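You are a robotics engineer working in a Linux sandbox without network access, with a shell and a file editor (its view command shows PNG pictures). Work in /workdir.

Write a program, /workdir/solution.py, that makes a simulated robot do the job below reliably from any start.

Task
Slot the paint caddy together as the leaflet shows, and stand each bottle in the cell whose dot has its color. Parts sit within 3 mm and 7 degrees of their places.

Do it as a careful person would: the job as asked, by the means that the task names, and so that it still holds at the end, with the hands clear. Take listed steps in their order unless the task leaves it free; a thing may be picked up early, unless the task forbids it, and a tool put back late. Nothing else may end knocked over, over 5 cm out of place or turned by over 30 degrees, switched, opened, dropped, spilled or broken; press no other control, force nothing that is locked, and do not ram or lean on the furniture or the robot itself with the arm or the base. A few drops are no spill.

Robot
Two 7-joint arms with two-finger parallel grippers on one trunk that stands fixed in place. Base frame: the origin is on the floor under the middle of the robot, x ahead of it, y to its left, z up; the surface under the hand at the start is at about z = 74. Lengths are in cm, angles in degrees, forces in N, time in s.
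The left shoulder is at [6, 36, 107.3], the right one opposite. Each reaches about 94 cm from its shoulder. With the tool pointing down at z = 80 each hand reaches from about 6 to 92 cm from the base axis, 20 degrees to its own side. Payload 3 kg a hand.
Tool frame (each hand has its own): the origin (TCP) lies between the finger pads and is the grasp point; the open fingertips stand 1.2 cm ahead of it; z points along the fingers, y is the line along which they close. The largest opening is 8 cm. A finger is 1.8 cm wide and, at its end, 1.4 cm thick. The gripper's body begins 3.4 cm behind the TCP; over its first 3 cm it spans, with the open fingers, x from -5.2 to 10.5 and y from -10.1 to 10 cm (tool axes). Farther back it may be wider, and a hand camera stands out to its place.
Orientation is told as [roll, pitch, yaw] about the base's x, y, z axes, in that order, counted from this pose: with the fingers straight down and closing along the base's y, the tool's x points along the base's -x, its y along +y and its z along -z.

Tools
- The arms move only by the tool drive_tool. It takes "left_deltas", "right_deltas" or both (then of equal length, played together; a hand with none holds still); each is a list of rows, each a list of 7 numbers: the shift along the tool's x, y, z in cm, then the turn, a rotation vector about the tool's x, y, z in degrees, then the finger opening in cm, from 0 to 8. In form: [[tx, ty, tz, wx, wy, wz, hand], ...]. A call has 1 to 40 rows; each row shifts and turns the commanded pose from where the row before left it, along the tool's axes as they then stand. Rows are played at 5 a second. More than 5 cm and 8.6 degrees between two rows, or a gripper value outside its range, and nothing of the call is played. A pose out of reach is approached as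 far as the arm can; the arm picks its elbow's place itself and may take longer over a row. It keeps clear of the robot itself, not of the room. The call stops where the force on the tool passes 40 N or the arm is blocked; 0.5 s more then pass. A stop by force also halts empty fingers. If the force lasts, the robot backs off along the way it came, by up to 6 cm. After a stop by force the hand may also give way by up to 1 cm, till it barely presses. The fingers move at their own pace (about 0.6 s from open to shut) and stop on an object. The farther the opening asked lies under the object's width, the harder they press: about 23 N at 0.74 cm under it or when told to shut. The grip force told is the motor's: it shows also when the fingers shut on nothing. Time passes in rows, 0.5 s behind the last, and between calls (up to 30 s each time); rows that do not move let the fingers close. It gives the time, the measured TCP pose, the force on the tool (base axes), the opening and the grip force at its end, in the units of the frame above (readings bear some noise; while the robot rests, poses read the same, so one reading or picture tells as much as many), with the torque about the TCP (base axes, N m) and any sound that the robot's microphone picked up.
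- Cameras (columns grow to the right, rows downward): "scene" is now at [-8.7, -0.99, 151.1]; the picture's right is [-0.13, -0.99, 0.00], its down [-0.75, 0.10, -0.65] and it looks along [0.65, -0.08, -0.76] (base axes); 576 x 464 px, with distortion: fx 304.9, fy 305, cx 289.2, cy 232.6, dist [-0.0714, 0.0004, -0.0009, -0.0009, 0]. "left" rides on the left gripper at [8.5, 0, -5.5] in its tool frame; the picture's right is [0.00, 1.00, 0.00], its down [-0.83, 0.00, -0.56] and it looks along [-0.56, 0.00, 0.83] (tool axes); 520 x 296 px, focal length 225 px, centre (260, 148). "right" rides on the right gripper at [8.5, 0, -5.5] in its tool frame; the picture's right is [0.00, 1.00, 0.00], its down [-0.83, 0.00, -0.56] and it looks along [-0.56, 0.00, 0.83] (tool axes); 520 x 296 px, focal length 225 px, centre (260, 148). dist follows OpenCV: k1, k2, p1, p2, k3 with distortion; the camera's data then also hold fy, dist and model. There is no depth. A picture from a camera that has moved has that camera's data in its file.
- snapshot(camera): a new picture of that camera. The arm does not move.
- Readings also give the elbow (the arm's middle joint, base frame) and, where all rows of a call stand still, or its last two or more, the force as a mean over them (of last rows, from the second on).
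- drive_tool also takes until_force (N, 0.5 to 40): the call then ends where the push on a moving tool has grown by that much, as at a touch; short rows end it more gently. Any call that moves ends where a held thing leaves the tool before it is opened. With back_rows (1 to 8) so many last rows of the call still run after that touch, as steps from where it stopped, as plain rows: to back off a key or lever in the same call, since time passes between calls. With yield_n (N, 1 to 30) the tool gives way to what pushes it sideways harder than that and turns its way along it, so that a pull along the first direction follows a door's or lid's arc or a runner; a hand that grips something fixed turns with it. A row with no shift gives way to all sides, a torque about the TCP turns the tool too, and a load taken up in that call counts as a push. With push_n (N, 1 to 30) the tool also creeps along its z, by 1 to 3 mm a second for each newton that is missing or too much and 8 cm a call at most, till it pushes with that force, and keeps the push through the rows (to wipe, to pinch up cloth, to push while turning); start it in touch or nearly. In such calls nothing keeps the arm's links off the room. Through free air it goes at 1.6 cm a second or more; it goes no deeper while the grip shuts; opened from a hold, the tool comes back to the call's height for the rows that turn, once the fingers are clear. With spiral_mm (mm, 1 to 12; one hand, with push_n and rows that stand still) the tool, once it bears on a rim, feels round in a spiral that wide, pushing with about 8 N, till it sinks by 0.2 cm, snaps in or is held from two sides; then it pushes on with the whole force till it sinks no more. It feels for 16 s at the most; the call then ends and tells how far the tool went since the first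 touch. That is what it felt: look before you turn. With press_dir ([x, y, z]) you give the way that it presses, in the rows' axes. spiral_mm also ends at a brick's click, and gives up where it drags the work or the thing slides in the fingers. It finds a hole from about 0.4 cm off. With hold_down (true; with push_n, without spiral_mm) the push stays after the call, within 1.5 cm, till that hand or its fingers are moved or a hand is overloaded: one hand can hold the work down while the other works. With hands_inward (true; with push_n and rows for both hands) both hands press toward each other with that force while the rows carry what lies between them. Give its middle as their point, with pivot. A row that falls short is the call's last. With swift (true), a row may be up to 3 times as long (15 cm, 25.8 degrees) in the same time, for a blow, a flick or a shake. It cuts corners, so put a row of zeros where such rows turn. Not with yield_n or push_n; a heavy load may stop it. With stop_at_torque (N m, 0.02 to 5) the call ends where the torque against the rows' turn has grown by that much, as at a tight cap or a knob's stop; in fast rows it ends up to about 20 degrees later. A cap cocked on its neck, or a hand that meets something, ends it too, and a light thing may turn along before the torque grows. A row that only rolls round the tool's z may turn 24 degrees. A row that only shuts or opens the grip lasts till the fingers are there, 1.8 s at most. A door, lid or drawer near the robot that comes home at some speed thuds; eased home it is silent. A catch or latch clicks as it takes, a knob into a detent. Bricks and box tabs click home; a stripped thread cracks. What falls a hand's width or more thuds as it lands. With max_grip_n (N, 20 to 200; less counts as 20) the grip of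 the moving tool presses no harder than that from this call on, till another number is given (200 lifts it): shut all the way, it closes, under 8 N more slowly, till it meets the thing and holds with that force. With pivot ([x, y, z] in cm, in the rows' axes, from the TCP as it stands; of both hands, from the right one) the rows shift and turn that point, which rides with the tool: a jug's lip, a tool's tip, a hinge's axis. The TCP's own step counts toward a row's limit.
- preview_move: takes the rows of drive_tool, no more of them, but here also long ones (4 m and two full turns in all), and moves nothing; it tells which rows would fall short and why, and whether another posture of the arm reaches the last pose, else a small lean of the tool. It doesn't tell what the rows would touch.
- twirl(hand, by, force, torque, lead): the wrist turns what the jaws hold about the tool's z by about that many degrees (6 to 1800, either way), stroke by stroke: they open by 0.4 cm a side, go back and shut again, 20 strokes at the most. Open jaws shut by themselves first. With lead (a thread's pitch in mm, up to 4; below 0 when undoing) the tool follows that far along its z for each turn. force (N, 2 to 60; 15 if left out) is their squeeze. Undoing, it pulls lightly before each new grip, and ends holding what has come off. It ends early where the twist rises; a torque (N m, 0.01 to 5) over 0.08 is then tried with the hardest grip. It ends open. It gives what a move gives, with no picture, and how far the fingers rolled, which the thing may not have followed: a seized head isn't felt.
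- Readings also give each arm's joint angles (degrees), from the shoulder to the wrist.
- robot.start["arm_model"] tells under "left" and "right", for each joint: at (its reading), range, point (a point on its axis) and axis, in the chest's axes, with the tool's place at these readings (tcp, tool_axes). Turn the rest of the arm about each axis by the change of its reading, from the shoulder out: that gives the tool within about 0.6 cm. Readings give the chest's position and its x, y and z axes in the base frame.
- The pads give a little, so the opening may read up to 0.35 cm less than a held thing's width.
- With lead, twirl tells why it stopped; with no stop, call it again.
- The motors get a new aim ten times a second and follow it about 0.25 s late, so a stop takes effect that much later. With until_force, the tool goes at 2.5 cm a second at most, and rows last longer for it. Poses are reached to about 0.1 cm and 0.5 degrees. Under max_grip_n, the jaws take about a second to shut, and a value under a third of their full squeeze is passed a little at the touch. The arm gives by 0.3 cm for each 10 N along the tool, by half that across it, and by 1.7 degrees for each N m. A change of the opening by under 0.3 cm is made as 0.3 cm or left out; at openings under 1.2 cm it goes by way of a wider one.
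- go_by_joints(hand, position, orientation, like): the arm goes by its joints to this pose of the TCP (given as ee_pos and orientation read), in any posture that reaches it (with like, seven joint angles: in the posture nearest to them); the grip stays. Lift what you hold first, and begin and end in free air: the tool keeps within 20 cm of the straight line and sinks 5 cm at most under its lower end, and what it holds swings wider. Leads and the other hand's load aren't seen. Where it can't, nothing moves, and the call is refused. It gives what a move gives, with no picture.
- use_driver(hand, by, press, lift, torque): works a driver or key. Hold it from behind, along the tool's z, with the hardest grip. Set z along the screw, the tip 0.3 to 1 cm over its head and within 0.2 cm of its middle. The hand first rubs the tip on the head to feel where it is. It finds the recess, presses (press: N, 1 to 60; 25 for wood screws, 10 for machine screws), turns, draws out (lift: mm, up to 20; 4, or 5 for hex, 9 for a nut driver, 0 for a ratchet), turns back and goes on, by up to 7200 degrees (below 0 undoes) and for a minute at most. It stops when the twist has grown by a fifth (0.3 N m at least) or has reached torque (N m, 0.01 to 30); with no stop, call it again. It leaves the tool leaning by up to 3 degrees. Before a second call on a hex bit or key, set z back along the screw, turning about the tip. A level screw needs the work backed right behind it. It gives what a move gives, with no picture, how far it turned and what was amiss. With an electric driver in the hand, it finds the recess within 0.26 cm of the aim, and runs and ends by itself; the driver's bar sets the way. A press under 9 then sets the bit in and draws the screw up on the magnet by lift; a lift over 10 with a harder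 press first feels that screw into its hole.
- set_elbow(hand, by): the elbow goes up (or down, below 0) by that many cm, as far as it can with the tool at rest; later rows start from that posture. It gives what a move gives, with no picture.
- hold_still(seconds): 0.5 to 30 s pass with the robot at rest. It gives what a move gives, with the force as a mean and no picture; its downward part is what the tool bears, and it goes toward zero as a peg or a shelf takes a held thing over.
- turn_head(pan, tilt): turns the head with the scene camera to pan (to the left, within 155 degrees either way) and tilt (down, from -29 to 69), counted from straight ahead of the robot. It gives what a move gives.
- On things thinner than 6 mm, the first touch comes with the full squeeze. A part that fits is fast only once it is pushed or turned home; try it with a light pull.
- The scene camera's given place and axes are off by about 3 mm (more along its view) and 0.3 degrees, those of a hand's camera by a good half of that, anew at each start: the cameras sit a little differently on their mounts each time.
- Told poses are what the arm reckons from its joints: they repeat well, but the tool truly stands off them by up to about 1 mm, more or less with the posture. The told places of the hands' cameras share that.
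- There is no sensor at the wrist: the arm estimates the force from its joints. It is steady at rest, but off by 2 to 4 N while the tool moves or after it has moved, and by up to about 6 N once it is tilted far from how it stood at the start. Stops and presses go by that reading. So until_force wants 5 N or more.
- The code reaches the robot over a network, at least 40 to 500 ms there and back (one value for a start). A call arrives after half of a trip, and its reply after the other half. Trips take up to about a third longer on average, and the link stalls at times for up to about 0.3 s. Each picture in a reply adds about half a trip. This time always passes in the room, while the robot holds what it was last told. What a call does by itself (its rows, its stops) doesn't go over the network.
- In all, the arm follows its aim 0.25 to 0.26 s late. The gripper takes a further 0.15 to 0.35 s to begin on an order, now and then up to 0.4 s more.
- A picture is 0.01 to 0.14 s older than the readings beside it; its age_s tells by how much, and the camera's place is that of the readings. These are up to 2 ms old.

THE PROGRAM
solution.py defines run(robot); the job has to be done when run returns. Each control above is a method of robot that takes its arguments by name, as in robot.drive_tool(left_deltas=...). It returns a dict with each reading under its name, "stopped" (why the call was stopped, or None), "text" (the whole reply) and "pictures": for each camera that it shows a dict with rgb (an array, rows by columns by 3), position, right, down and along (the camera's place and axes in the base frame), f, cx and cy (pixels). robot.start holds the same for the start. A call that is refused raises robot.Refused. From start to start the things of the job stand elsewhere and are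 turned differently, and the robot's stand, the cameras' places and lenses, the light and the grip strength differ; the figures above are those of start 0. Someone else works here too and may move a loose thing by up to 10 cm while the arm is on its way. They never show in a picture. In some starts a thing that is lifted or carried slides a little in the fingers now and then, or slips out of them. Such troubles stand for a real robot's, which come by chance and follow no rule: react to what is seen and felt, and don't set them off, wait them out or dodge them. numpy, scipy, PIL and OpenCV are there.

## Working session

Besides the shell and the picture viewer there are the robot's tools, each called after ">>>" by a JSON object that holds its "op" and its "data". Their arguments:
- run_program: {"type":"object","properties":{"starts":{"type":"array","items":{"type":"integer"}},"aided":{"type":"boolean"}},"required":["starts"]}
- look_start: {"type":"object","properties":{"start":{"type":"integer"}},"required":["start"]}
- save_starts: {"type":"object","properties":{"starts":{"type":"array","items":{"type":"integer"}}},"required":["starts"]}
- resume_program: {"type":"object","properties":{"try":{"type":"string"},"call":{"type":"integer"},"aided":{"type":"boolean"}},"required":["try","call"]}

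Start 0 reads:
time: 0.0
left_ee_pos: [49.22, 24.69, 108.24]
left_orientation: [0.0, 0.0, 0.0]
left_force: [0.0, 0.0, 0.0]
left_ft_torque: [0.0, 0.0, 0.0]
left_width: 8.0
left_gripper_force: 0.1
left_joint angles: [7.2, -18.0, 7.0, 136.2, 2.5, 61.7, 12.7]
left_elbow: [3.91, 35.2, 139.9]
right_ee_pos: [58.54, -24.25, 98.97]
right_orientation: [0.0, -0.1, 0.0]
right_force: [0.0, 0.0, 0.0]
right_ft_torque: [0.0, 0.0, 0.0]
right_width: 8.0
right_gripper_force: 0.0
right_joint angles: [7.6, 4.0, 5.1, 126.4, -0.5, 49.6, 12.9]
right_elbow: [16.19, -33.91, 138.3]
chest position: [0.02, 0.01, 107.28]
chest axes: [[1.0, 0.0, 0.0], [0.0, 1.0, 0.0], [0.0, 0.0, 1.0]]
head pan, tilt: [-7.3, 49.4]
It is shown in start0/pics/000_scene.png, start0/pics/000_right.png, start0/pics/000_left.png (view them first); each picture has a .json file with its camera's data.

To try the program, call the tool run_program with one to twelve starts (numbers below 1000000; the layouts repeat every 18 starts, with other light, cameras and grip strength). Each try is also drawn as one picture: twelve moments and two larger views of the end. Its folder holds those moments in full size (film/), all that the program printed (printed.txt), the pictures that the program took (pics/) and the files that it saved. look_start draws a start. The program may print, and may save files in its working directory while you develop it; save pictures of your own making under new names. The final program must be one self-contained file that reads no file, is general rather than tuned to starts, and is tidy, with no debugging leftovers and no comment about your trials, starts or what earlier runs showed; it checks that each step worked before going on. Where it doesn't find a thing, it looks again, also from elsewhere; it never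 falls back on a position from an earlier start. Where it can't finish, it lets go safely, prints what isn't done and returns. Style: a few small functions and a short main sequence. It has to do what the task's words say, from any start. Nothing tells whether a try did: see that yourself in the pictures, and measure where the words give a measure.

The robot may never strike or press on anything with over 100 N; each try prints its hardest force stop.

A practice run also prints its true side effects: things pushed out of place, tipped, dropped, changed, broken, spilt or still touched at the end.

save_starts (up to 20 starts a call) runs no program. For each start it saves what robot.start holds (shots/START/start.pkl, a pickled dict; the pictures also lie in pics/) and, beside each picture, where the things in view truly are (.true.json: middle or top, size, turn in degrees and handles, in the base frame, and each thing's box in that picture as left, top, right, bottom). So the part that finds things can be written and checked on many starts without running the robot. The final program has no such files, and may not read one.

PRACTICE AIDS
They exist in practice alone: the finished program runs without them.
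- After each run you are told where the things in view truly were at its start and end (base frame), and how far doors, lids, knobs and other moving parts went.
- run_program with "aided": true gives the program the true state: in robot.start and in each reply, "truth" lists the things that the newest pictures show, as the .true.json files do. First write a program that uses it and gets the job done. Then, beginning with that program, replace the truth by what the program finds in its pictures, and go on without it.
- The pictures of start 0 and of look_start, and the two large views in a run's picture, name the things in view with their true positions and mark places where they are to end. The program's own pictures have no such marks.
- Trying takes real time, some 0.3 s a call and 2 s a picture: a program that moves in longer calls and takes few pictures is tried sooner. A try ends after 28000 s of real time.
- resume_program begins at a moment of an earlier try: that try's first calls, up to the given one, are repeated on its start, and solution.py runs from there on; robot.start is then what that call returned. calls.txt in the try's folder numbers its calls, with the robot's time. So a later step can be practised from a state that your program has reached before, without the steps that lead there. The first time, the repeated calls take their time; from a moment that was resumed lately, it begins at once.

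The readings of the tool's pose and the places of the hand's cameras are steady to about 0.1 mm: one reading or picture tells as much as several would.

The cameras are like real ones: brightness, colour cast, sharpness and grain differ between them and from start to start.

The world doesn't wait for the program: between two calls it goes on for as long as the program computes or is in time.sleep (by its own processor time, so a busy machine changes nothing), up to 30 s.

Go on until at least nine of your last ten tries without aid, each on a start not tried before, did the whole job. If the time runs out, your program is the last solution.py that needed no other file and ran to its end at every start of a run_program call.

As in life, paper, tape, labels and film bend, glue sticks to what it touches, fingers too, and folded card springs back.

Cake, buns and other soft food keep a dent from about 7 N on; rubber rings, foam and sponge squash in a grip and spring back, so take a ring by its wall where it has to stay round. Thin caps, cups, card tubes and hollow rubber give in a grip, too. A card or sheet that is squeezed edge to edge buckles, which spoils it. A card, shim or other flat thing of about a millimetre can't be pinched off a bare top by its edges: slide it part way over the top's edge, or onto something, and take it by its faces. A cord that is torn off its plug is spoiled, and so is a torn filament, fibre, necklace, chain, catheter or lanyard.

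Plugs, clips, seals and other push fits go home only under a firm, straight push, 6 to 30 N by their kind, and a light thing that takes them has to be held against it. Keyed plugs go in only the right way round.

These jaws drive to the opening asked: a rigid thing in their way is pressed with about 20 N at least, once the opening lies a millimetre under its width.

```bash
cd /workdir; ls -laR . | head -50; cat start0/pics/*.json; nproc; free -g; python3 -c "import cv2, scipy, numpy; print(cv2.__version__, scipy.__version__, numpy.__version__)"
```

```text
.:
total 16
drwxr-xr-x  4 agent agent 4096 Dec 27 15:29 .
drwxr-xr-x 22 root  root  4096 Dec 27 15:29 ..
drwxr-xr-x  2 agent agent 4096 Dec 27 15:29 pics
drwxr-xr-x  3 agent agent 4096 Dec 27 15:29 start0

./pics:
total 8
drwxr-xr-x 2 agent agent 4096 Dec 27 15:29 .
drwxr-xr-x 4 agent agent 4096 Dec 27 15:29 ..

./start0:
total 12
drwxr-xr-x 3 agent agent 4096 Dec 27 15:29 .
drwxr-xr-x 4 agent agent 4096 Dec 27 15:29 ..
drwxr-xr-x 2 agent agent 4096 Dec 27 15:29 pics

./start0/pics:
total 892
drwxr-xr-x 2 agent agent   4096 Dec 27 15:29 .
drwxr-xr-x 3 agent agent   4096 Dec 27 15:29 ..
-rw-r--r-- 1 agent agent    192 Jan  1  1970 000_left.json
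-rw-r--r-- 1 agent agent 276405 Jan  1  1970 000_left.png
-rw-r--r-- 1 agent agent    195 Jan  1  1970 000_right.json
-rw-r--r-- 1 agent agent 230901 Jan  1  1970 000_right.png
-rw-r--r-- 1 agent agent    275 Jan  1  1970 000_scene.json
-rw-r--r-- 1 agent agent 379383 Jan  1  1970 000_scene.png
{"position": [40.79, 24.7, 113.75], "right": [0.0004, 1.0, 0.0007], "down": [0.8268, -0.0007, 0.5624], "along": [0.5624, 0.0004, -0.8268], "f": 225.0, "cx": 260.0, "cy": 148.0, "age_s": 0.129}{"position": [50.04, -24.28, 104.43], "right": [-0.0003, 1.0, 0.0012], "down": [0.8265, -0.0004, 0.5631], "along": [0.5631, 0.0011, -0.8265], "f": 225.0, "cx": 260.0, "cy": 148.0, "age_s": 0.127}{"position": [-8.7, -0.99, 151.1], "right": [-0.1275, -0.9918, 0.0], "down": [-0.7531, 0.0968, -0.6507], "along": [0.6454, -0.0829, -0.7593], "f": 304.9, "cx": 289.2, "cy": 232.6, "fy": 305.0, "dist": [-0.0714, 0.0004, -0.0009, -0.0009, 0], "model": "radial", "age_s": 0.136}2
               total        used        free      shared  buff/cache   available
Mem:               3           0           3           0           0           3
Swap:              0           0           0
4.12.0 1.16.1 2.3.5
```

View /workdir/start0/pics/000_scene.png

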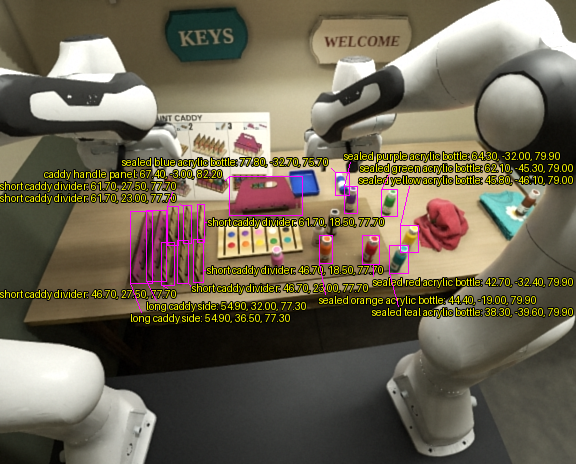

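View /workdir/start0/pics/000_right.png

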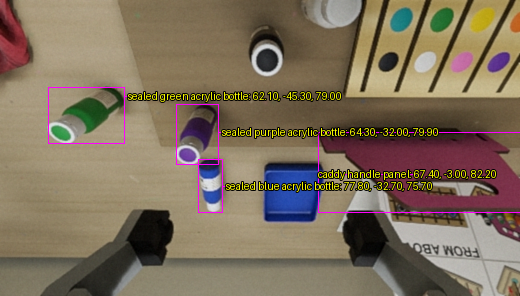

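View /workdir/start0/pics/000_left.png

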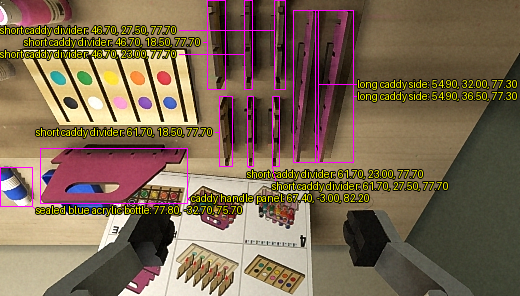

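>>> {"op": "save_starts", "data": {"starts": [0,1,2,3,4,5,6,7,8,9,10,11,12,13,14,15,16,17]}}

```text
shots/0: start.pkl, pics/000_scene.true.json, pics/000_right.true.json, pics/000_left.true.json
shots/1: start.pkl, pics/000_scene.true.json, pics/000_right.true.json, pics/000_left.true.json
shots/2: start.pkl, pics/000_scene.true.json, pics/000_right.true.json, pics/000_left.true.json
shots/3: start.pkl, pics/000_scene.true.json, pics/000_right.true.json, pics/000_left.true.json
shots/4: start.pkl, pics/000_scene.true.json, pics/000_right.true.json, pics/000_left.true.json
shots/5: start.pkl, pics/000_scene.true.json, pics/000_right.true.json, pics/000_left.true.json
shots/6: start.pkl, pics/000_scene.true.json, pics/000_right.true.json, pics/000_left.true.json
shots/7: start.pkl, pics/000_scene.true.json, pics/000_right.true.json, pics/000_left.true.json
shots/8: start.pkl, pics/000_scene.true.json, pics/000_right.true.json, pics/000_left.true.json
shots/9: start.pkl, pics/000_scene.true.json, pics/000_right.true.json, pics/000_left.true.json
shots/10: start.pkl, pics/000_scene.true.json, pics/000_right.true.json, pics/000_left.true.json
shots/11: start.pkl, pics/000_scene.true.json, pics/000_right.true.json, pics/000_left.true.json
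shots/12: start.pkl, pics/000_scene.true.json, pics/000_right.true.json, pics/000_left.true.json
shots/13: start.pkl, pics/000_scene.true.json, pics/000_right.true.json, pics/000_left.true.json
shots/14: start.pkl, pics/000_scene.true.json, pics/000_right.true.json, pics/000_left.true.json
shots/15: start.pkl, pics/000_scene.true.json, pics/000_right.true.json, pics/000_left.true.json
shots/16: start.pkl, pics/000_scene.true.json, pics/000_right.true.json, pics/000_left.true.json
shots/17: start.pkl, pics/000_scene.true.json, pics/000_right.true.json, pics/000_left.true.json
```

```bash
cd /workdir; ls shots/0 shots/0/pics; cat shots/0/pics/000_scene.true.json; echo; python3 -c "
import pickle
d=pickle.load(open('shots/0/start.pkl','rb'))
for k,v in d.items():
    if k=='pictures':
        for c,p in v.items(): print(c,{a:(b if a!='rgb' else b.shape) for a,b in p.items()})
    else: print(k,repr(v))
"
```

```text
shots/0:
pics
start.pkl

shots/0/pics:
000_left.json
000_left.png
000_left.true.json
000_right.json
000_right.png
000_right.true.json
000_scene.json
000_scene.png
000_scene.true.json
{"time_s": 0.0, "things": [{"name": "short caddy divider", "centre": [46.7, 18.5, 77.7], "size": [11.8, 0.6, 5.6], "yaw": 0.0, "tilt": 0, "foot_top_z": [74.9, 80.5], "box": [193, 239, 203, 282]}, {"name": "short caddy divider", "centre": [61.7, 18.5, 77.7], "size": [11.8, 0.6, 5.6], "yaw": 0.0, "tilt": 0, "foot_top_z": [74.9, 80.5], "box": [197, 204, 204, 242]}, {"name": "short caddy divider", "centre": [46.7, 23.0, 77.7], "size": [11.8, 0.6, 5.6], "yaw": 0.0, "tilt": 0, "foot_top_z": [74.9, 80.5], "box": [177, 240, 188, 283]}, {"name": "short caddy divider", "centre": [61.7, 23.0, 77.7], "size": [11.8, 0.6, 5.6], "yaw": 0.0, "tilt": 0, "foot_top_z": [74.9, 80.5], "box": [183, 205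, 191, 243]}, {"name": "short caddy divider", "centre": [46.7, 27.5, 77.7], "size": [11.8, 0.6, 5.6], "yaw": 0.0, "tilt": 0, "foot_top_z": [74.9, 80.5], "box": [161, 242, 174, 285]}, {"name": "short caddy divider", "centre": [61.7, 27.5, 77.7], "size": [11.8, 0.6, 5.6], "yaw": 0.0, "tilt": 0, "foot_top_z": [74.9, 80.5], "box": [167, 206, 178, 245]}, {"name": "long caddy side", "centre": [54.9, 32.0, 77.3], "size": [24.8, 0.6, 4.8], "yaw": 0.0, "tilt": 0, "foot_top_z": [74.9, 79.7], "box": [146, 210, 166, 281]}, {"name": "long caddy side", "centre": [54.9, 36.5, 77.3], "size": [24.8, 0.6, 4.8], "yaw": 0.0, "tilt": 0, "foot_top_z": [74.9, 79.7], "box": [130, 211, 152, 283]}, {"name": "caddy handle panel", "centre": [67.4, -3.0, 82.2], "size": [24.8, 0.6, 14.6], "yaw": -90.0, "tilt": 0, "foot_top_z": [74.9, 89.5], "box": [229, 176, 302, 215]}, {"name": "sealed red acrylic bottle", "centre": [42.7, -32.4, 79.9], "size": [3.4, 3.4, 10.0], "yaw": 81.0, "tilt": 0, "foot_top_z": [74.9, 84.9], "box": [362, 235, 379, 264]}, {"name": "sealed orange acrylic bottle", "centre": [44.4, -19.0, 79.9], "size": [3.4, 3.4, 10.0], "yaw": -86.0, "tilt": 0, "foot_top_z": [74.9, 84.9], "box": [319, 235, 332, 263]}, {"name": "sealed yellow acrylic bottle", "centre": [45.8, -46.1, 79.0], "size": [3.4, 3.4, 10.0], "yaw": -1.0, "tilt": 0, "foot_top_z": [74.0, 84.0], "box": [400, 225, 418, 252]}, {"name": "sealed green acrylic bottle", "centre": [62.1, -45.3, 79.0], "size": [3.4, 3.4, 10.0], "yaw": -7.0, "tilt": 0, "foot_top_z": [74.0, 84.0], "box": [381, 189, 397, 216]}, {"name": "sealed teal acrylic bottle", "centre": [38.3, -39.6, 79.9], "size": [3.4, 3.4, 10.0], "yaw": 95.0, "tilt": 0, "foot_top_z": [74.9, 84.9], "box": [389, 245, 408, 273]}, {"name": "sealed blue acrylic bottle", "centre": [77.8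, -32.7, 75.7], "size": [3.4, 3.4, 10.0], "yaw": -91.0, "tilt": 90, "foot_top_z": [73.3, 78.1], "box": [335, 172, 349, 195]}, {"name": "sealed purple acrylic bottle", "centre": [64.3, -32.0, 79.9], "size": [3.4, 3.4, 10.0], "yaw": 13.0, "tilt": 0, "foot_top_z": [74.9, 84.9], "box": [344, 186, 357, 213]}]}
stopped None
text 'time: 0.0\nleft_ee_pos: [49.22, 24.69, 108.24]\nleft_orientation: [0.0, 0.0, 0.0]\nleft_force: [0.0, 0.0, 0.0]\nleft_ft_torque: [0.0, 0.0, 0.0]\nleft_width: 8.0\nleft_gripper_force: 0.1\nleft_joint angles: [7.2, -18.0, 7.0, 136.2, 2.5, 61.7, 12.7]\nleft_elbow: [3.91, 35.2, 139.9]\nright_ee_pos: [58.54, -24.25, 98.97]\nright_orientation: [0.0, -0.1, 0.0]\nright_force: [0.0, 0.0, 0.0]\nright_ft_torque: [0.0, 0.0, 0.0]\nright_width: 8.0\nright_gripper_force: 0.0\nright_joint angles: [7.6, 4.0, 5.1, 126.4, -0.5, 49.6, 12.9]\nright_elbow: [16.19, -33.91, 138.3]\nchest position: [0.02, 0.01, 107.28]\nchest axes: [[1.0, 0.0, 0.0], [0.0, 1.0, 0.0], [0.0, 0.0, 1.0]]\nhead pan, tilt: [-7.3, 49.4]'
time 0.0
left_ee_pos [49.22, 24.69, 108.24]
left_orientation [0.0, 0.0, 0.0]
left_force [0.0, 0.0, 0.0]
left_ft_torque [0.0, 0.0, 0.0]
left_width 8.0
left_gripper_force 0.1
left_joint angles [7.2, -18.0, 7.0, 136.2, 2.5, 61.7, 12.7]
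left_elbow [3.91, 35.2, 139.9]
right_ee_pos [58.54, -24.25, 98.97]
right_orientation [0.0, -0.1, 0.0]
right_force [0.0, 0.0, 0.0]
right_ft_torque [0.0, 0.0, 0.0]
right_width 8.0
right_gripper_force 0.0
right_joint angles [7.6, 4.0, 5.1, 126.4, -0.5, 49.6, 12.9]
right_elbow [16.19, -33.91, 138.3]
chest position [0.02, 0.01, 107.28]
chest axes [[1.0, 0.0, 0.0], [0.0, 1.0, 0.0], [0.0, 0.0, 1.0]]
head pan, tilt [-7.3, 49.4]
scene {'position': array([ -8.7 ,  -0.99, 151.1 ]), 'right': array([-0.1275, -0.9918,  0.    ]), 'down': array([-0.7531,  0.0968, -0.6507]), 'along': array([ 0.6454, -0.0829, -0.7593]), 'f': 304.9, 'cx': 289.2, 'cy': 232.6, 'fy': 305.0, 'dist': array([-0.0714,  0.0004, -0.0009, -0.0009,  0.    ]), 'model': 'radial', 'age_s': 0.136, 'rgb': (464, 576, 3)}
right {'position': array([ 50.04, -24.28, 104.43]), 'right': array([-3.0e-04,  1.0e+00,  1.2e-03]), 'down': array([ 8.265e-01, -4.000e-04,  5.631e-01]), 'along': array([ 0.5631,  0.0011, -0.8265]), 'f': 225.0, 'cx': 260.0, 'cy': 148.0, 'age_s': 0.127, 'rgb': (296, 520, 3)}
left {'position': array([ 40.79,  24.7 , 113.75]), 'right': array([4.e-04, 1.e+00, 7.e-04]), 'down': array([ 8.268e-01, -7.000e-04,  5.624e-01]), 'along': array([ 5.624e-01,  4.000e-04, -8.268e-01]), 'f': 225.0, 'cx': 260.0, 'cy': 148.0, 'age_s': 0.129, 'rgb': (296, 520, 3)}
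arm_model {'left': {'at': [7.16, -17.97, 7.01, 136.19, 2.46, 61.67, 12.67], 'range': [[-164.0, 164.0], [-99.0, 99.0], [-164.0, 164.0], [6.0, 174.0], [-164.0, 164.0], [-33.0, 179.0], [-209.0, 119.0]], 'point': [[6.0, 36.0, 0.0], [6.0, 36.0, 0.0], [-3.67, 37.21, 30.06], [3.93, 35.24, 32.58], [40.65, 26.63, 21.62], [40.65, 26.63, 21.62], [49.24, 24.7, 10.92]], 'axis': [[0.0, 0.0, -1.0], [0.1246, 0.9922, 0.0], [0.3061, -0.0384, -0.9512], [0.2389, 0.9703, 0.0377], [-0.8589, 0.1931, 0.4744], [0.2193, 0.9757, -0.0001], [-0.0002, 0.0001, 1.0]], 'slides': [False, False, False, False, False, False, False], 'tcp': [49.24, 24.7, 0.92], 'tool_axes': [[-1.0, 0.0, -0.0002], [0.0, 1.0, -0.0001], [0.0002, -0.0001, -1.0]]}, 'right': {'at': [7.61, 3.98, 5.05, 126.4, -0.47, 49.57, 12.94], 'range': [[-164.0, 164.0], [-99.0, 99.0], [-164.0, 164.0], [6.0, 174.0], [-164.0, 164.0], [-33.0, 179.0], [-209.0, 119.0]], 'point': [[6.0, -36.0, 0.0], [6.0, -36.0, 0.0], [8.18, -35.71, 31.52], [16.21, -33.9, 30.95], [49.94, -26.21, 12.37], [49.94, -26.21, 12.37], [58.53, -24.24, 1.68]], 'axis': [[0.0, 0.0, 1.0], [-0.1325, 0.9912, 0.0], [0.0689, 0.0092, 0.9976], [-0.219, 0.9757, 0.0061], [0.7425, 0.1707, -0.6477], [-0.2242, 0.9745, -0.0001], [0.001, 0.0001, -1.0]], 'slides': [False, False, False, False, False, False, False], 'tcp': [58.54, -24.24, -8.32], 'tool_axes': [[-1.0, -0.0003, -0.001], [-0.0003, 1.0, 0.0001], [0.001, 0.0001, -1.0]]}}
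```

```bash
cd /workdir; mkdir -p v; python3 -c "
import cv2, numpy as np
for g in range(3):
    ims=[cv2.imread(f'shots/{i}/pics/000_scene.png') for i in range(g*6,g*6+6)]
    print([i.shape for i in ims])
    cv2.imwrite(f'v/scenes{g}.png',np.vstack([np.hstack(ims[:3]),np.hstack(ims[3:])]))
"
```

```text
[(464, 576, 3), (464, 576, 3), (464, 576, 3), (464, 576, 3), (464, 576, 3), (464, 576, 3)]
[(464, 576, 3), (464, 576, 3), (464, 576, 3), (464, 576, 3), (464, 576, 3), (464, 576, 3)]
[(464, 576, 3), (464, 576, 3), (464, 576, 3), (464, 576, 3), (464, 576, 3), (464, 576, 3)]
```

View /workdir/v/scenes0.png

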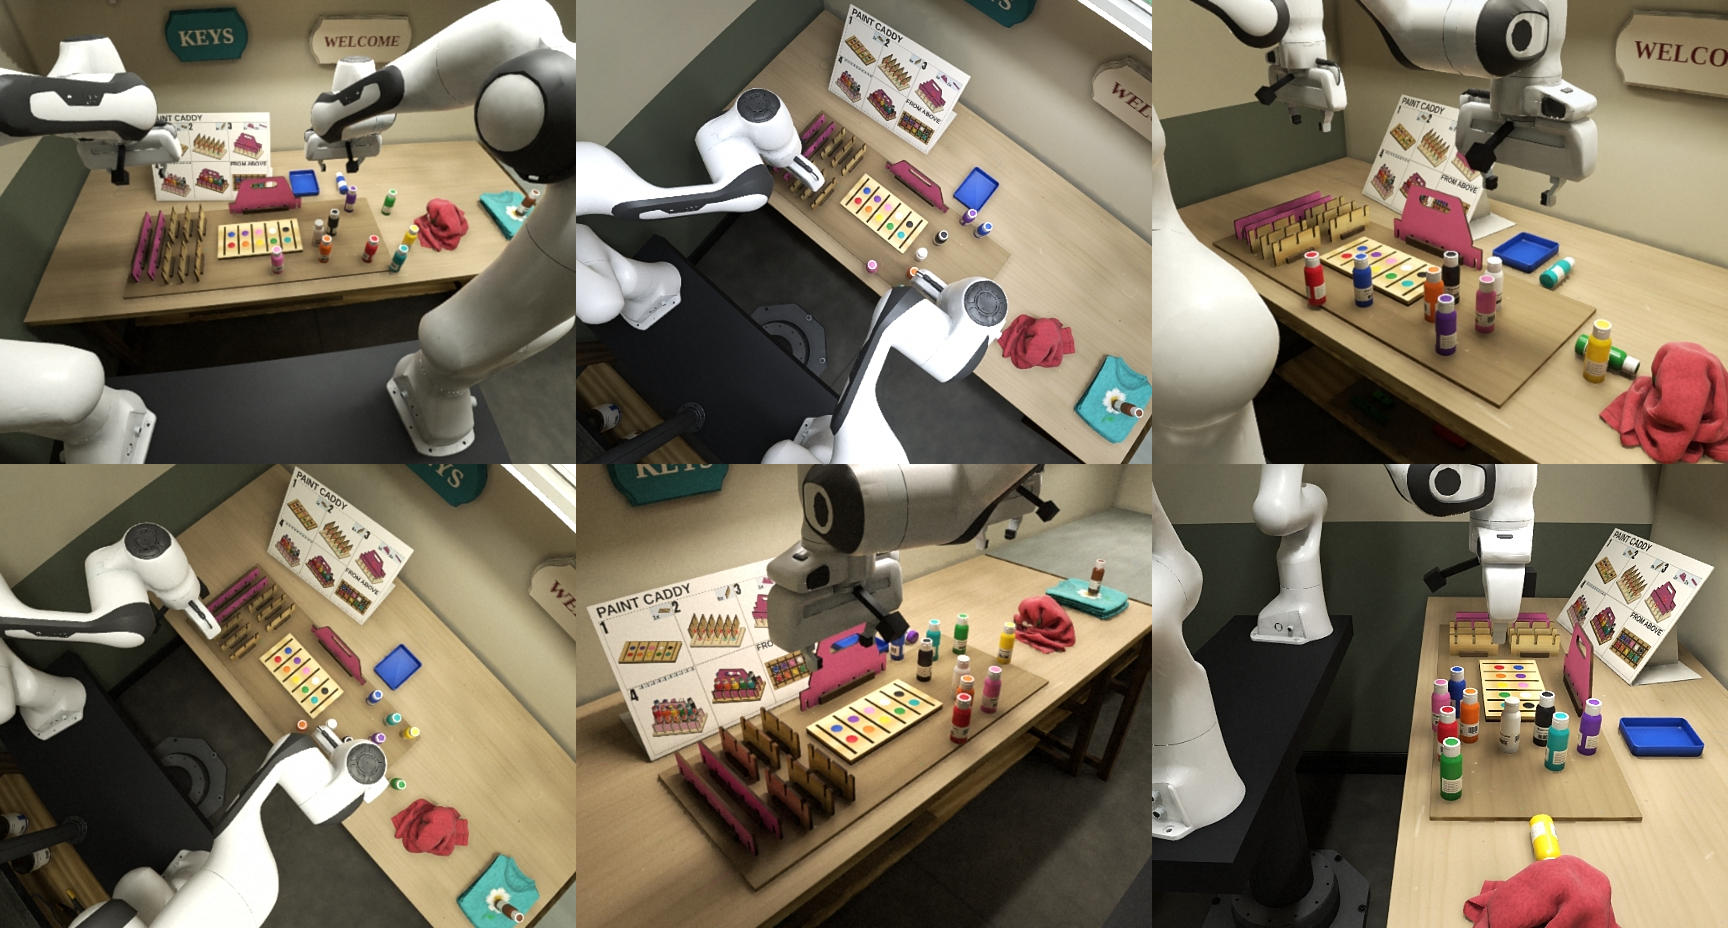

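View /workdir/v/scenes1.png

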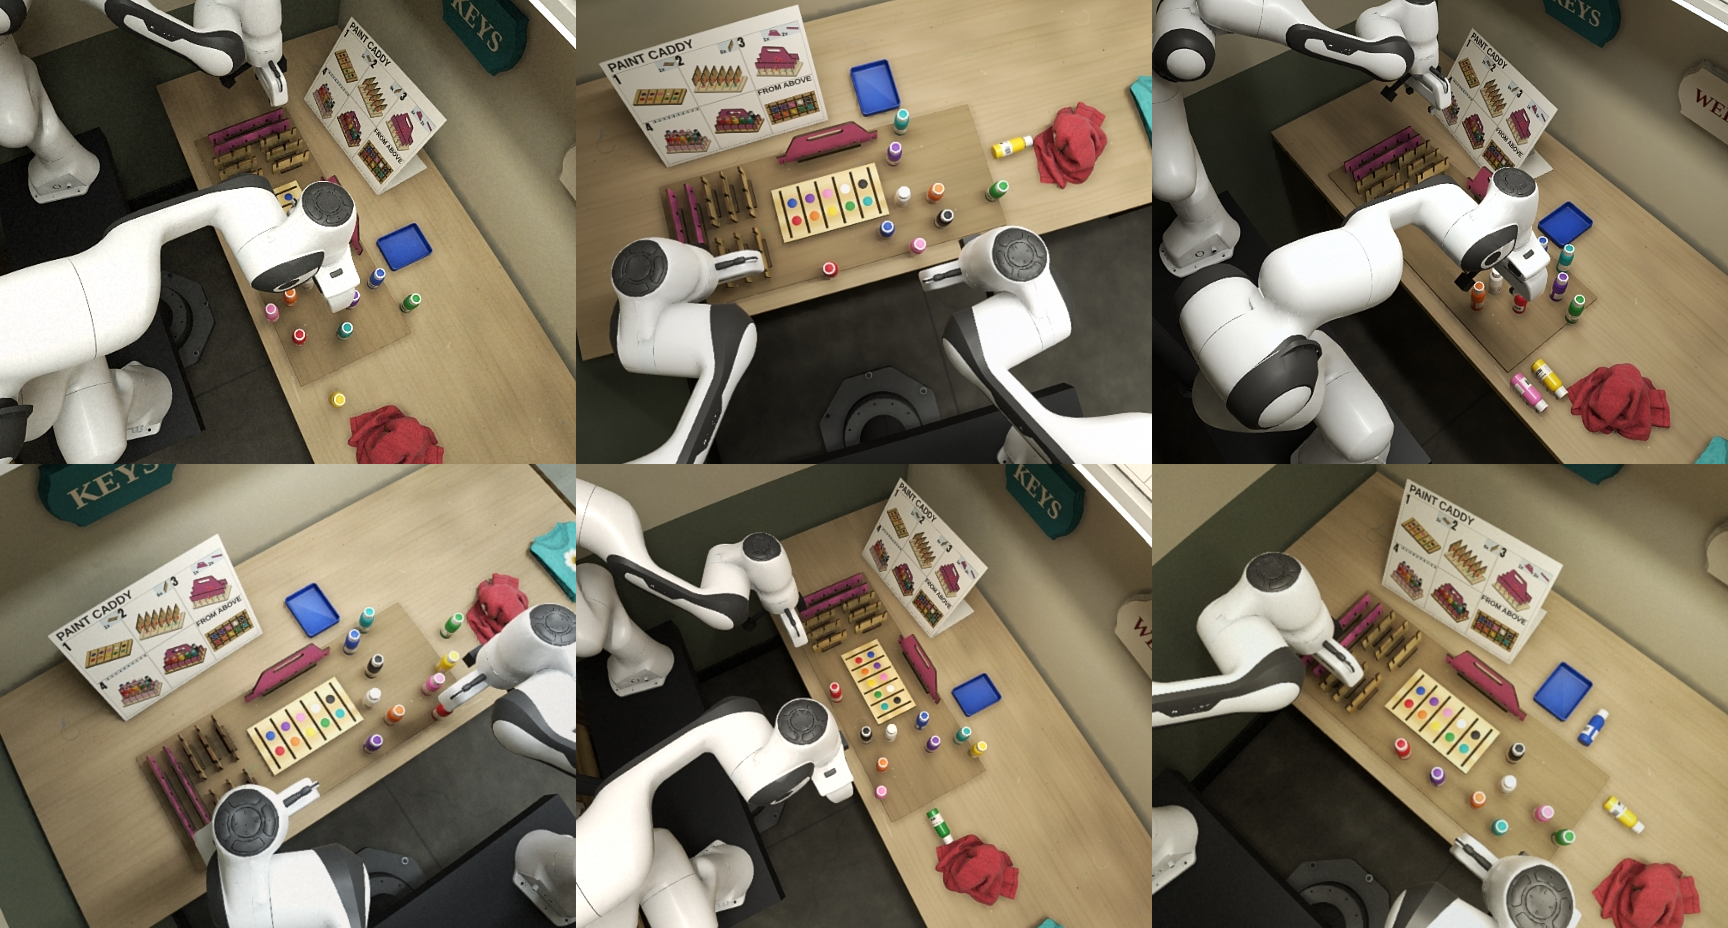

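View /workdir/v/scenes2.png

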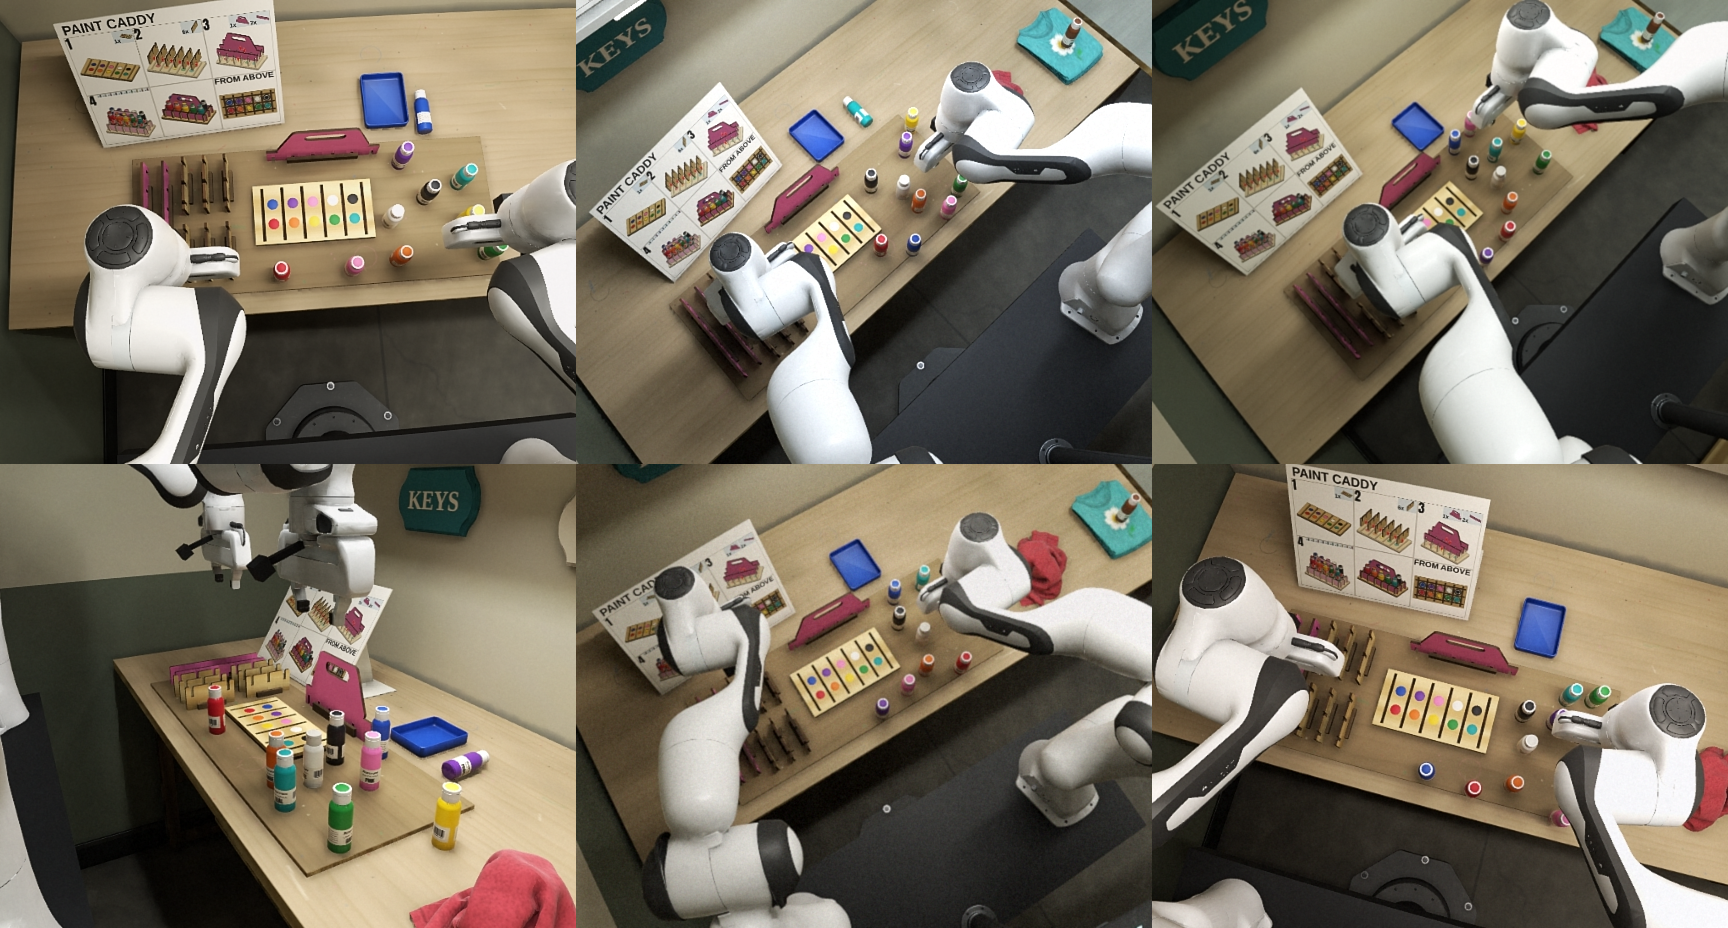

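```bash
cd /workdir; python3 -c "
import json,pickle
for i in range(18):
    T={}
    for c in ['scene','left','right']:
        for t in json.load(open(f'shots/{i}/pics/000_{c}.true.json'))['things']:
            T[(t['name'],tuple(t['centre']))]=t
    d=pickle.load(open(f'shots/{i}/start.pkl','rb'))
    print('---',i,d['left_ee_pos'],d['right_ee_pos'],d['head pan, tilt'])
    s=''
    for t in T.values():
        n=t['name'].replace('sealed ','').replace(' acrylic bottle','').replace('short caddy divider','D').replace('long caddy side','S').replace('caddy handle panel','H')
        s+=f\"{n}{t['centre']} {t['yaw']:.0f}\"+(f\" T{t['tilt']}\" if t['tilt'] else '')+('' if t['size'] in ([3.4,3.4,10.0],[11.8,0.6,5.6],[24.8,.6,4.8],[24.8,.6,14.6]) else str(t['size']))+'; '
    print(s.replace(', ',','))
"
```

```text
--- 0 [49.22, 24.69, 108.24] [58.54, -24.25, 98.97] [-7.3, 49.4]
D[46.7,18.5,77.7] 0; D[61.7,18.5,77.7] 0; D[46.7,23.0,77.7] 0; D[61.7,23.0,77.7] 0; D[46.7,27.5,77.7] 0; D[61.7,27.5,77.7] 0; S[54.9,32.0,77.3] 0; S[54.9,36.5,77.3] 0; H[67.4,-3.0,82.2] -90; red[42.7,-32.4,79.9] 81; orange[44.4,-19.0,79.9] -86; yellow[45.8,-46.1,79.0] -1; green[62.1,-45.3,79.0] -7; teal[38.3,-39.6,79.9] 95; blue[77.8,-32.7,75.7] -91 T90; purple[64.3,-32.0,79.9] 13; Traceback (most recent call last):
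  File "<string>", line 9, in <module>
    print('---',i,d['left_ee_pos'],d['right_ee_pos'],d['head pan, tilt'])
                                                     ~^^^^^^^^^^^^^^^^^^
KeyError: 'head pan, tilt'
```

```bash
cd /workdir; python3 -c "
import json,pickle
for i in range(18):
    T={}
    for c in ['scene','left','right']:
        for t in json.load(open(f'shots/{i}/pics/000_{c}.true.json'))['things']:
            T[(t['name'],tuple(t['centre']))]=t
    d=pickle.load(open(f'shots/{i}/start.pkl','rb'))
    print('---',i,d['left_ee_pos'],d['left_orientation'],d['right_ee_pos'],d['right_orientation'],d.get('head pan, tilt'),d['pictures']['scene']['position'],d['pictures']['scene']['f'],d['pictures']['left']['f'],d['pictures']['right']['f'],list(d['pictures']['left'].keys())[7:],d['chest position'])
    s=''
    for t in T.values():
        n=t['name'].replace('sealed ','').replace(' acrylic bottle','').replace('short caddy divider','D').replace('long caddy side','S').replace('caddy handle panel','H')
        s+=f\"{n}{t['centre']} {t['yaw']:.0f}\"+(f\" T{t['tilt']}\" if t['tilt'] else '')+('' if t['size'] in ([3.4,3.4,10.0],[11.8,0.6,5.6],[24.8,.6,4.8],[24.8,.6,14.6]) else str(t['size']))+'; '
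    print(s.replace(', ',','))
"
```

```text
--- 0 [49.22, 24.69, 108.24] [0.0, 0.0, 0.0] [58.54, -24.25, 98.97] [0.0, -0.1, 0.0] [-7.3, 49.4] [ -8.7   -0.99 151.1 ] 304.9 225.0 225.0 ['age_s', 'rgb'] [0.02, 0.01, 107.28]
D[46.7,18.5,77.7] 0; D[61.7,18.5,77.7] 0; D[46.7,23.0,77.7] 0; D[61.7,23.0,77.7] 0; D[46.7,27.5,77.7] 0; D[61.7,27.5,77.7] 0; S[54.9,32.0,77.3] 0; S[54.9,36.5,77.3] 0; H[67.4,-3.0,82.2] -90; red[42.7,-32.4,79.9] 81; orange[44.4,-19.0,79.9] -86; yellow[45.8,-46.1,79.0] -1; green[62.1,-45.3,79.0] -7; teal[38.3,-39.6,79.9] 95; blue[77.8,-32.7,75.7] -91 T90; purple[64.3,-32.0,79.9] 13; 
--- 1 [56.5, 14.86, 107.95] [-0.1, 0.0, 0.1] [54.33, -33.65, 107.64] [0.0, -0.1, -0.1] None [ 42.1  -20.75 191.61] 373.7 225.0 225.0 ['age_s', 'rgb'] [0.0, 0.01, 107.28]
D[61.7,13.5,77.7] 0; D[76.7,13.5,77.7] 0; D[61.7,18.0,77.7] 0; D[76.7,18.0,77.7] 0; D[61.7,22.5,77.7] 0; D[76.7,22.5,77.7] 0; S[69.9,27.0,77.3] 0; S[69.9,31.5,77.3] 0; H[82.4,-8.0,82.2] -90; red[63.1,-36.4,79.9] -140; orange[59.4,-24.0,79.9] -86; yellow[61.6,-51.6,75.7] -179 T90; green[55.6,-38.8,79.9] -178; teal[53.1,-24.5,79.9] 75; blue[83.8,-32.7,79.9] -166; purple[84.1,-26.7,79.9] 97; 
--- 2 [57.66, 12.56, 103.74] [0.1, -0.1, -0.1] [53.23, -39.28, 103.26] [0.0, 0.0, 0.1] None [ -5.4 -74.3 128.7] 522.7 225.0 225.0 ['age_s', 'rgb'] [-0.01, -0.01, 107.3]
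D[51.7,13.5,77.7] 0; D[66.7,13.5,77.7] 0; D[51.7,18.0,77.7] 0; D[66.7,18.0,77.7] 0; D[51.7,22.5,77.7] 0; D[66.7,22.5,77.7] 0; S[59.9,27.0,77.3] 0; S[59.9,31.5,77.3] 0; H[72.4,-8.0,82.2] -90; red[43.2,-3.7,79.9] 123; orange[53.2,-23.9,79.9] 124; yellow[58.0,-52.4,79.0] 38; green[62.0,-52.6,75.7] 180 T90; teal[81.1,-33.5,75.7] 90 T90; blue[48.5,-10.9,79.9] 11; purple[47.6,-31.2,79.9] 85; 
--- 3 [54.64, 13.13, 108.45] [0.1, 0.1, -0.1] [58.39, -36.66, 98.64] [0.0, 0.0, 0.0] None [ 49.08 -28.15 186.62] 355.5 225.0 225.0 ['age_s', 'rgb'] [0.01, -0.0, 107.28]
D[61.7,8.5,77.7] 0; D[76.7,8.5,77.7] 0; D[61.7,13.0,77.7] 0; D[76.7,13.0,77.7] 0; D[61.7,17.5,77.7] 0; D[76.7,17.5,77.7] 0; S[69.9,22.0,77.3] 0; S[69.9,26.5,77.3] 0; H[82.4,-13.0,82.2] -90; red[55.9,-28.8,79.9] -66; orange[58.4,-22.5,79.9] 30; yellow[81.5,-45.6,79.9] -132; green[68.3,-54.1,79.0] -95; teal[80.4,-39.2,79.9] -96; blue[80.9,-30.6,79.9] 52; purple[72.9,-40.3,79.9] 29; 
--- 4 [57.13, 19.14, 103.74] [0.0, 0.0, 0.0] [62.91, -24.58, 108.84] [0.0, 0.0, 0.0] None [ 12.43  56.88 136.05] 496.0 225.0 225.0 ['age_s', 'rgb'] [-0.01, -0.01, 107.33]
D[61.7,18.5,77.7] 0; D[76.7,18.5,77.7] 0; D[61.7,23.0,77.7] 0; D[76.7,23.0,77.7] 0; D[61.7,27.5,77.7] 0; D[76.7,27.5,77.7] 0; S[69.9,32.0,77.3] 0; S[69.9,36.5,77.3] 0; H[82.4,-3.0,82.2] -90; red[54.2,-7.4,79.9] 157; orange[57.7,-13.0,79.9] -165; yellow[65.3,-39.5,79.9] -160; green[75.7,-35.1,79.9] -114; teal[78.3,-27.5,79.9] 80; blue[84.3,-21.5,79.9] 73; purple[92.2,-31.1,75.7] -87 T90; 
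--- 5 [56.47, 19.17, 106.92] [0.0, 0.0, 0.0] [52.79, -24.86, 99.74] [0.0, 0.0, 0.0] None [ 45.79 -99.13 127.58] 518.8 225.0 225.0 ['age_s', 'rgb'] [-0.0, -0.01, 107.32]
D[51.7,18.5,77.7] 0; D[66.7,18.5,77.7] 0; D[51.7,23.0,77.7] 0; D[66.7,23.0,77.7] 0; D[51.7,27.5,77.7] 0; D[66.7,27.5,77.7] 0; S[59.9,32.0,77.3] 0; S[59.9,36.5,77.3] 0; H[72.4,-3.0,82.2] -90; red[45.5,-25.4,79.9] -124; orange[49.4,-19.0,79.9] -86; yellow[59.1,-47.0,75.7] 0 T90; green[46.1,-34.9,79.9] 113; teal[63.7,-27.2,79.9] 139; blue[47.2,-10.2,79.9] -174; purple[70.2,-22.6,79.9] 138; 
--- 6 [63.76, 17.27, 102.29] [0.0, 0.0, 0.1] [53.62, -31.39, 106.51] [0.0, 0.0, 0.0] None [ 39.48 -50.68 181.58] 405.8 225.0 225.0 ['age_s', 'rgb'] [-0.02, -0.01, 107.3]
D[51.7,8.5,77.7] 0; D[66.7,8.5,77.7] 0; D[51.7,13.0,77.7] 0; D[66.7,13.0,77.7] 0; D[51.7,17.5,77.7] 0; D[66.7,17.5,77.7] 0; S[59.9,22.0,77.3] 0; S[59.9,26.5,77.3] 0; H[72.4,-13.0,82.2] -90; red[47.2,-39.2,79.9] -167; orange[49.4,-29.0,79.9] -86; yellow[49.3,-56.2,79.0] -54; green[77.1,-43.3,79.0] 168; teal[58.2,-42.5,79.9] 75; blue[71.9,-34.0,79.9] -170; purple[63.4,-36.2,79.9] -51; 
--- 7 [60.87, 18.03, 103.04] [0.0, 0.0, 0.0] [50.23, -27.12, 100.27] [0.0, 0.0, 0.0] None [ 50.56  -7.12 186.36] 466.2 225.0 225.0 ['age_s', 'rgb'] [-0.0, 0.0, 107.29]
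D[66.7,13.5,77.7] 0; D[81.7,13.5,77.7] 0; D[66.7,18.0,77.7] 0; D[81.7,18.0,77.7] 0; D[66.7,22.5,77.7] 0; D[81.7,22.5,77.7] 0; S[74.9,27.0,77.3] 0; S[74.9,31.5,77.3] 0; H[87.4,-8.0,82.2] -90; red[58.5,-1.2,79.9] -16; orange[69.1,-29.3,79.9] 126; yellow[76.1,-52.1,75.7] -177 T90; green[65.8,-43.5,79.9] 86; teal[87.9,-26.5,79.9] -11; blue[63.9,-16.0,79.9] -163; purple[80.8,-22.7,79.9] -58; 
--- 8 [63.23, 13.7, 107.76] [-0.1, 0.0, 0.1] [44.77, -35.46, 106.36] [0.0, 0.0, 0.0] None [ 2.0000e-01 -7.1490e+01  2.0082e+02] 550.0 225.0 225.0 ['age_s', 'rgb'] [0.01, 0.01, 107.3]
D[51.7,13.5,77.7] 0; D[66.7,13.5,77.7] 0; D[51.7,18.0,77.7] 0; D[66.7,18.0,77.7] 0; D[51.7,22.5,77.7] 0; D[66.7,22.5,77.7] 0; S[59.9,27.0,77.3] 0; S[59.9,31.5,77.3] 0; H[72.4,-8.0,82.2] -90; red[56.7,-34.2,79.9] -179; orange[48.9,-26.8,79.9] 110; yellow[49.1,-52.8,75.7] 177 T90; green[65.2,-44.7,79.9] -30; teal[73.9,-33.0,79.9] 58; blue[70.4,-27.0,79.9] -67; purple[66.6,-37.8,79.9] 86; 
--- 9 [49.36, 14.38, 108.14] [0.1, 0.1, -0.1] [49.39, -33.96, 102.09] [0.0, 0.0, -0.1] None [ 47.29  10.44 184.91] 448.3 225.0 225.0 ['age_s', 'rgb'] [0.01, -0.02, 107.3]
D[56.7,13.5,77.7] 0; D[71.7,13.5,77.7] 0; D[56.7,18.0,77.7] 0; D[71.7,18.0,77.7] 0; D[56.7,22.5,77.7] 0; D[71.7,22.5,77.7] 0; S[64.9,27.0,77.3] 0; S[64.9,31.5,77.3] 0; H[77.4,-8.0,82.2] -90; red[49.0,-35.1,79.9] -65; orange[54.4,-24.0,79.9] -86; yellow[58.2,-43.1,79.9] -14; green[65.8,-51.0,79.0] -114; teal[78.5,-32.3,79.9] -168; blue[75.5,-25.8,79.9] -29; purple[51.4,-15.6,79.9] -28; 
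--- 10 [51.27, 11.35, 101.16] [0.0, 0.0, 0.0] [44.54, -26.16, 108.08] [0.0, -0.1, 0.0] None [ 45.83 -42.41 185.79] 373.8 225.0 225.0 ['age_s', 'rgb'] [0.0, -0.0, 107.3]
D[61.7,13.5,77.7] 0; D[76.7,13.5,77.7] 0; D[61.7,18.0,77.7] 0; D[76.7,18.0,77.7] 0; D[61.7,22.5,77.7] 0; D[76.7,22.5,77.7] 0; S[69.9,27.0,77.3] 0; S[69.9,31.5,77.3] 0; H[82.4,-8.0,82.2] -90; red[55.5,-4.0,79.9] 84; orange[57.6,-29.8,79.9] 100; yellow[84.1,-38.6,79.9] -104; green[64.4,-52.1,75.7] -179 T90; teal[82.4,-33.0,79.9] 23; blue[74.2,-23.6,79.9] 141; purple[73.4,-31.2,79.9] -51; 
--- 11 [57.85, 24.42, 104.86] [0.0, -0.1, 0.0] [48.16, -25.89, 107.09] [0.0, 0.0, 0.0] None [ 45.39 -15.69 184.21] 459.2 225.0 225.0 ['age_s', 'rgb'] [-0.01, -0.01, 107.31]
D[61.7,23.5,77.7] 0; D[76.7,23.5,77.7] 0; D[61.7,28.0,77.7] 0; D[76.7,28.0,77.7] 0; D[61.7,32.5,77.7] 0; D[76.7,32.5,77.7] 0; S[69.9,37.0,77.3] 0; S[69.9,41.5,77.3] 0; H[82.4,2.0,82.2] -90; red[57.3,6.6,79.9] 101; orange[59.4,-14.0,79.9] -86; yellow[79.1,-42.4,75.7] 177 T90; green[65.2,-33.6,79.9] 9; teal[57.8,-21.4,79.9] 142; blue[92.1,-24.8,75.7] 92 T90; purple[57.6,-3.7,79.9] 115; 
--- 12 [48.38, 28.71, 106.82] [0.0, 0.0, 0.0] [50.3, -21.85, 106.07] [0.0, 0.0, -0.1] None [ 36.34  11.97 186.62] 520.6 225.0 225.0 ['age_s', 'rgb'] [-0.02, -0.0, 107.3]
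D[56.7,23.5,77.7] 0; D[71.7,23.5,77.7] 0; D[56.7,28.0,77.7] 0; D[71.7,28.0,77.7] 0; D[56.7,32.5,77.7] 0; D[71.7,32.5,77.7] 0; S[64.9,37.0,77.3] 0; S[64.9,41.5,77.3] 0; H[77.4,2.0,82.2] -90; red[51.3,12.8,79.9] 120; orange[52.7,-12.3,79.9] 8; yellow[60.0,-28.0,79.9] -33; green[52.7,-31.8,79.9] 97; teal[68.9,-27.9,79.9] 90; blue[86.4,-22.0,75.7] 90 T90; purple[74.6,-15.2,79.9] -164; 
--- 13 [54.3, 25.69, 100.91] [-0.1, 0.0, 0.1] [50.53, -25.47, 101.93] [0.0, -0.1, 0.0] None [ 20.4   27.03 216.06] 573.7 225.0 225.0 ['age_s', 'rgb'] [0.01, 0.0, 107.3]
D[51.7,23.5,77.7] 0; D[66.7,23.5,77.7] 0; D[51.7,28.0,77.7] 0; D[66.7,28.0,77.7] 0; D[51.7,32.5,77.7] 0; D[66.7,32.5,77.7] 0; S[59.9,37.0,77.3] 0; S[59.9,41.5,77.3] 0; H[72.4,2.0,82.2] -90; red[49.0,-4.0,79.9] 89; orange[51.0,-19.3,79.9] -6; yellow[68.9,-34.0,79.9] -135; green[47.0,-30.1,79.9] -151; teal[82.8,-26.8,75.7] 88 T90; blue[43.5,-10.1,79.9] -84; purple[64.8,-27.8,79.9] -41; 
--- 14 [55.19, 25.83, 98.77] [0.0, 0.0, 0.0] [62.87, -16.61, 101.8] [0.0, 0.1, -0.1] None [ 35.48  30.18 185.41] 420.4 225.0 225.0 ['age_s', 'rgb'] [-0.01, 0.01, 107.31]
D[51.7,28.5,77.7] 0; D[66.7,28.5,77.7] 0; D[51.7,33.0,77.7] 0; D[66.7,33.0,77.7] 0; D[51.7,37.5,77.7] 0; D[66.7,37.5,77.7] 0; S[59.9,42.0,77.3] 0; S[59.9,46.5,77.3] 0; H[72.4,7.0,82.2] -90; red[44.4,-2.9,79.9] 168; orange[49.4,-9.0,79.9] -86; yellow[62.2,-26.2,79.9] 160; green[51.3,-24.1,79.9] 178; teal[62.8,-17.3,79.9] 72; blue[72.2,-10.9,79.9] -17; purple[43.5,6.0,79.9] 117; 
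--- 15 [58.13, 21.43, 103.19] [0.0, 0.0, 0.0] [54.25, -23.31, 105.69] [0.0, 0.0, 0.3] None [ 15.52 -84.12 122.  ] 499.7 225.0 225.0 ['age_s', 'rgb'] [-0.01, -0.01, 107.3]
D[51.7,18.5,77.7] 0; D[66.7,18.5,77.7] 0; D[51.7,23.0,77.7] 0; D[66.7,23.0,77.7] 0; D[51.7,27.5,77.7] 0; D[66.7,27.5,77.7] 0; S[59.9,32.0,77.3] 0; S[59.9,36.5,77.3] 0; H[72.4,-3.0,82.2] -90; red[48.0,5.1,79.9] -162; orange[49.4,-19.0,79.9] -86; yellow[64.0,-43.8,79.0] 167; green[49.7,-37.6,79.9] 30; teal[47.6,-25.3,79.9] -64; blue[71.1,-19.5,79.9] 76; purple[82.5,-30.8,75.7] -88 T90; 
--- 16 [65.27, 19.01, 105.11] [0.0, 0.0, 0.0] [49.31, -31.77, 101.14] [0.0, 0.0, -0.1] None [ 12.69  14.51 216.45] 561.3 225.0 225.0 ['age_s', 'rgb'] [-0.01, 0.01, 107.3]
D[46.7,13.5,77.7] 0; D[61.7,13.5,77.7] 0; D[46.7,18.0,77.7] 0; D[61.7,18.0,77.7] 0; D[46.7,22.5,77.7] 0; D[61.7,22.5,77.7] 0; S[54.9,27.0,77.3] 0; S[54.9,31.5,77.3] 0; H[67.4,-8.0,82.2] -90; red[39.4,-31.5,79.9] 99; orange[43.7,-23.1,79.9] -27; yellow[55.5,-40.5,79.9] 180; green[47.1,-42.3,79.9] 40; teal[64.9,-35.7,79.9] 1; blue[65.4,-27.0,79.9] -67; purple[40.0,-7.4,79.9] -43; 
--- 17 [54.87, 28.41, 108.12] [0.0, -0.1, 0.1] [56.24, -26.22, 99.65] [0.0, -0.1, -0.1] None [ 37.44  -1.65 184.93] 498.2 225.0 225.0 ['age_s', 'rgb'] [0.0, 0.01, 107.3]
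D[51.7,23.5,77.7] 0; D[66.7,23.5,77.7] 0; D[51.7,28.0,77.7] 0; D[66.7,28.0,77.7] 0; D[51.7,32.5,77.7] 0; D[66.7,32.5,77.7] 0; S[59.9,37.0,77.3] 0; S[59.9,41.5,77.3] 0; H[72.4,2.0,82.2] -90; red[44.4,-7.0,79.9] 3; orange[47.6,-15.1,79.9] 130; yellow[59.4,-33.8,79.9] -153; green[70.6,-28.7,79.9] -55; teal[69.5,-22.9,79.9] -109; blue[45.5,3.3,79.9] 51; purple[63.4,-21.2,79.9] -51; 
```

```bash
cd /workdir; python3 -c "
import cv2, numpy as np
a=cv2.imread('shots/12/pics/000_scene.png')[0:150,50:290]
b=cv2.imread('shots/4/pics/000_scene.png')[100:400,0:400]
cv2.imwrite('v/a.png',np.vstack([cv2.resize(a,None,fx=5,fy=5,interpolation=cv2.INTER_CUBIC),cv2.resize(b,None,fx=3,fy=3,interpolation=cv2.INTER_CUBIC)]))
"
```

```text
(no output)
```

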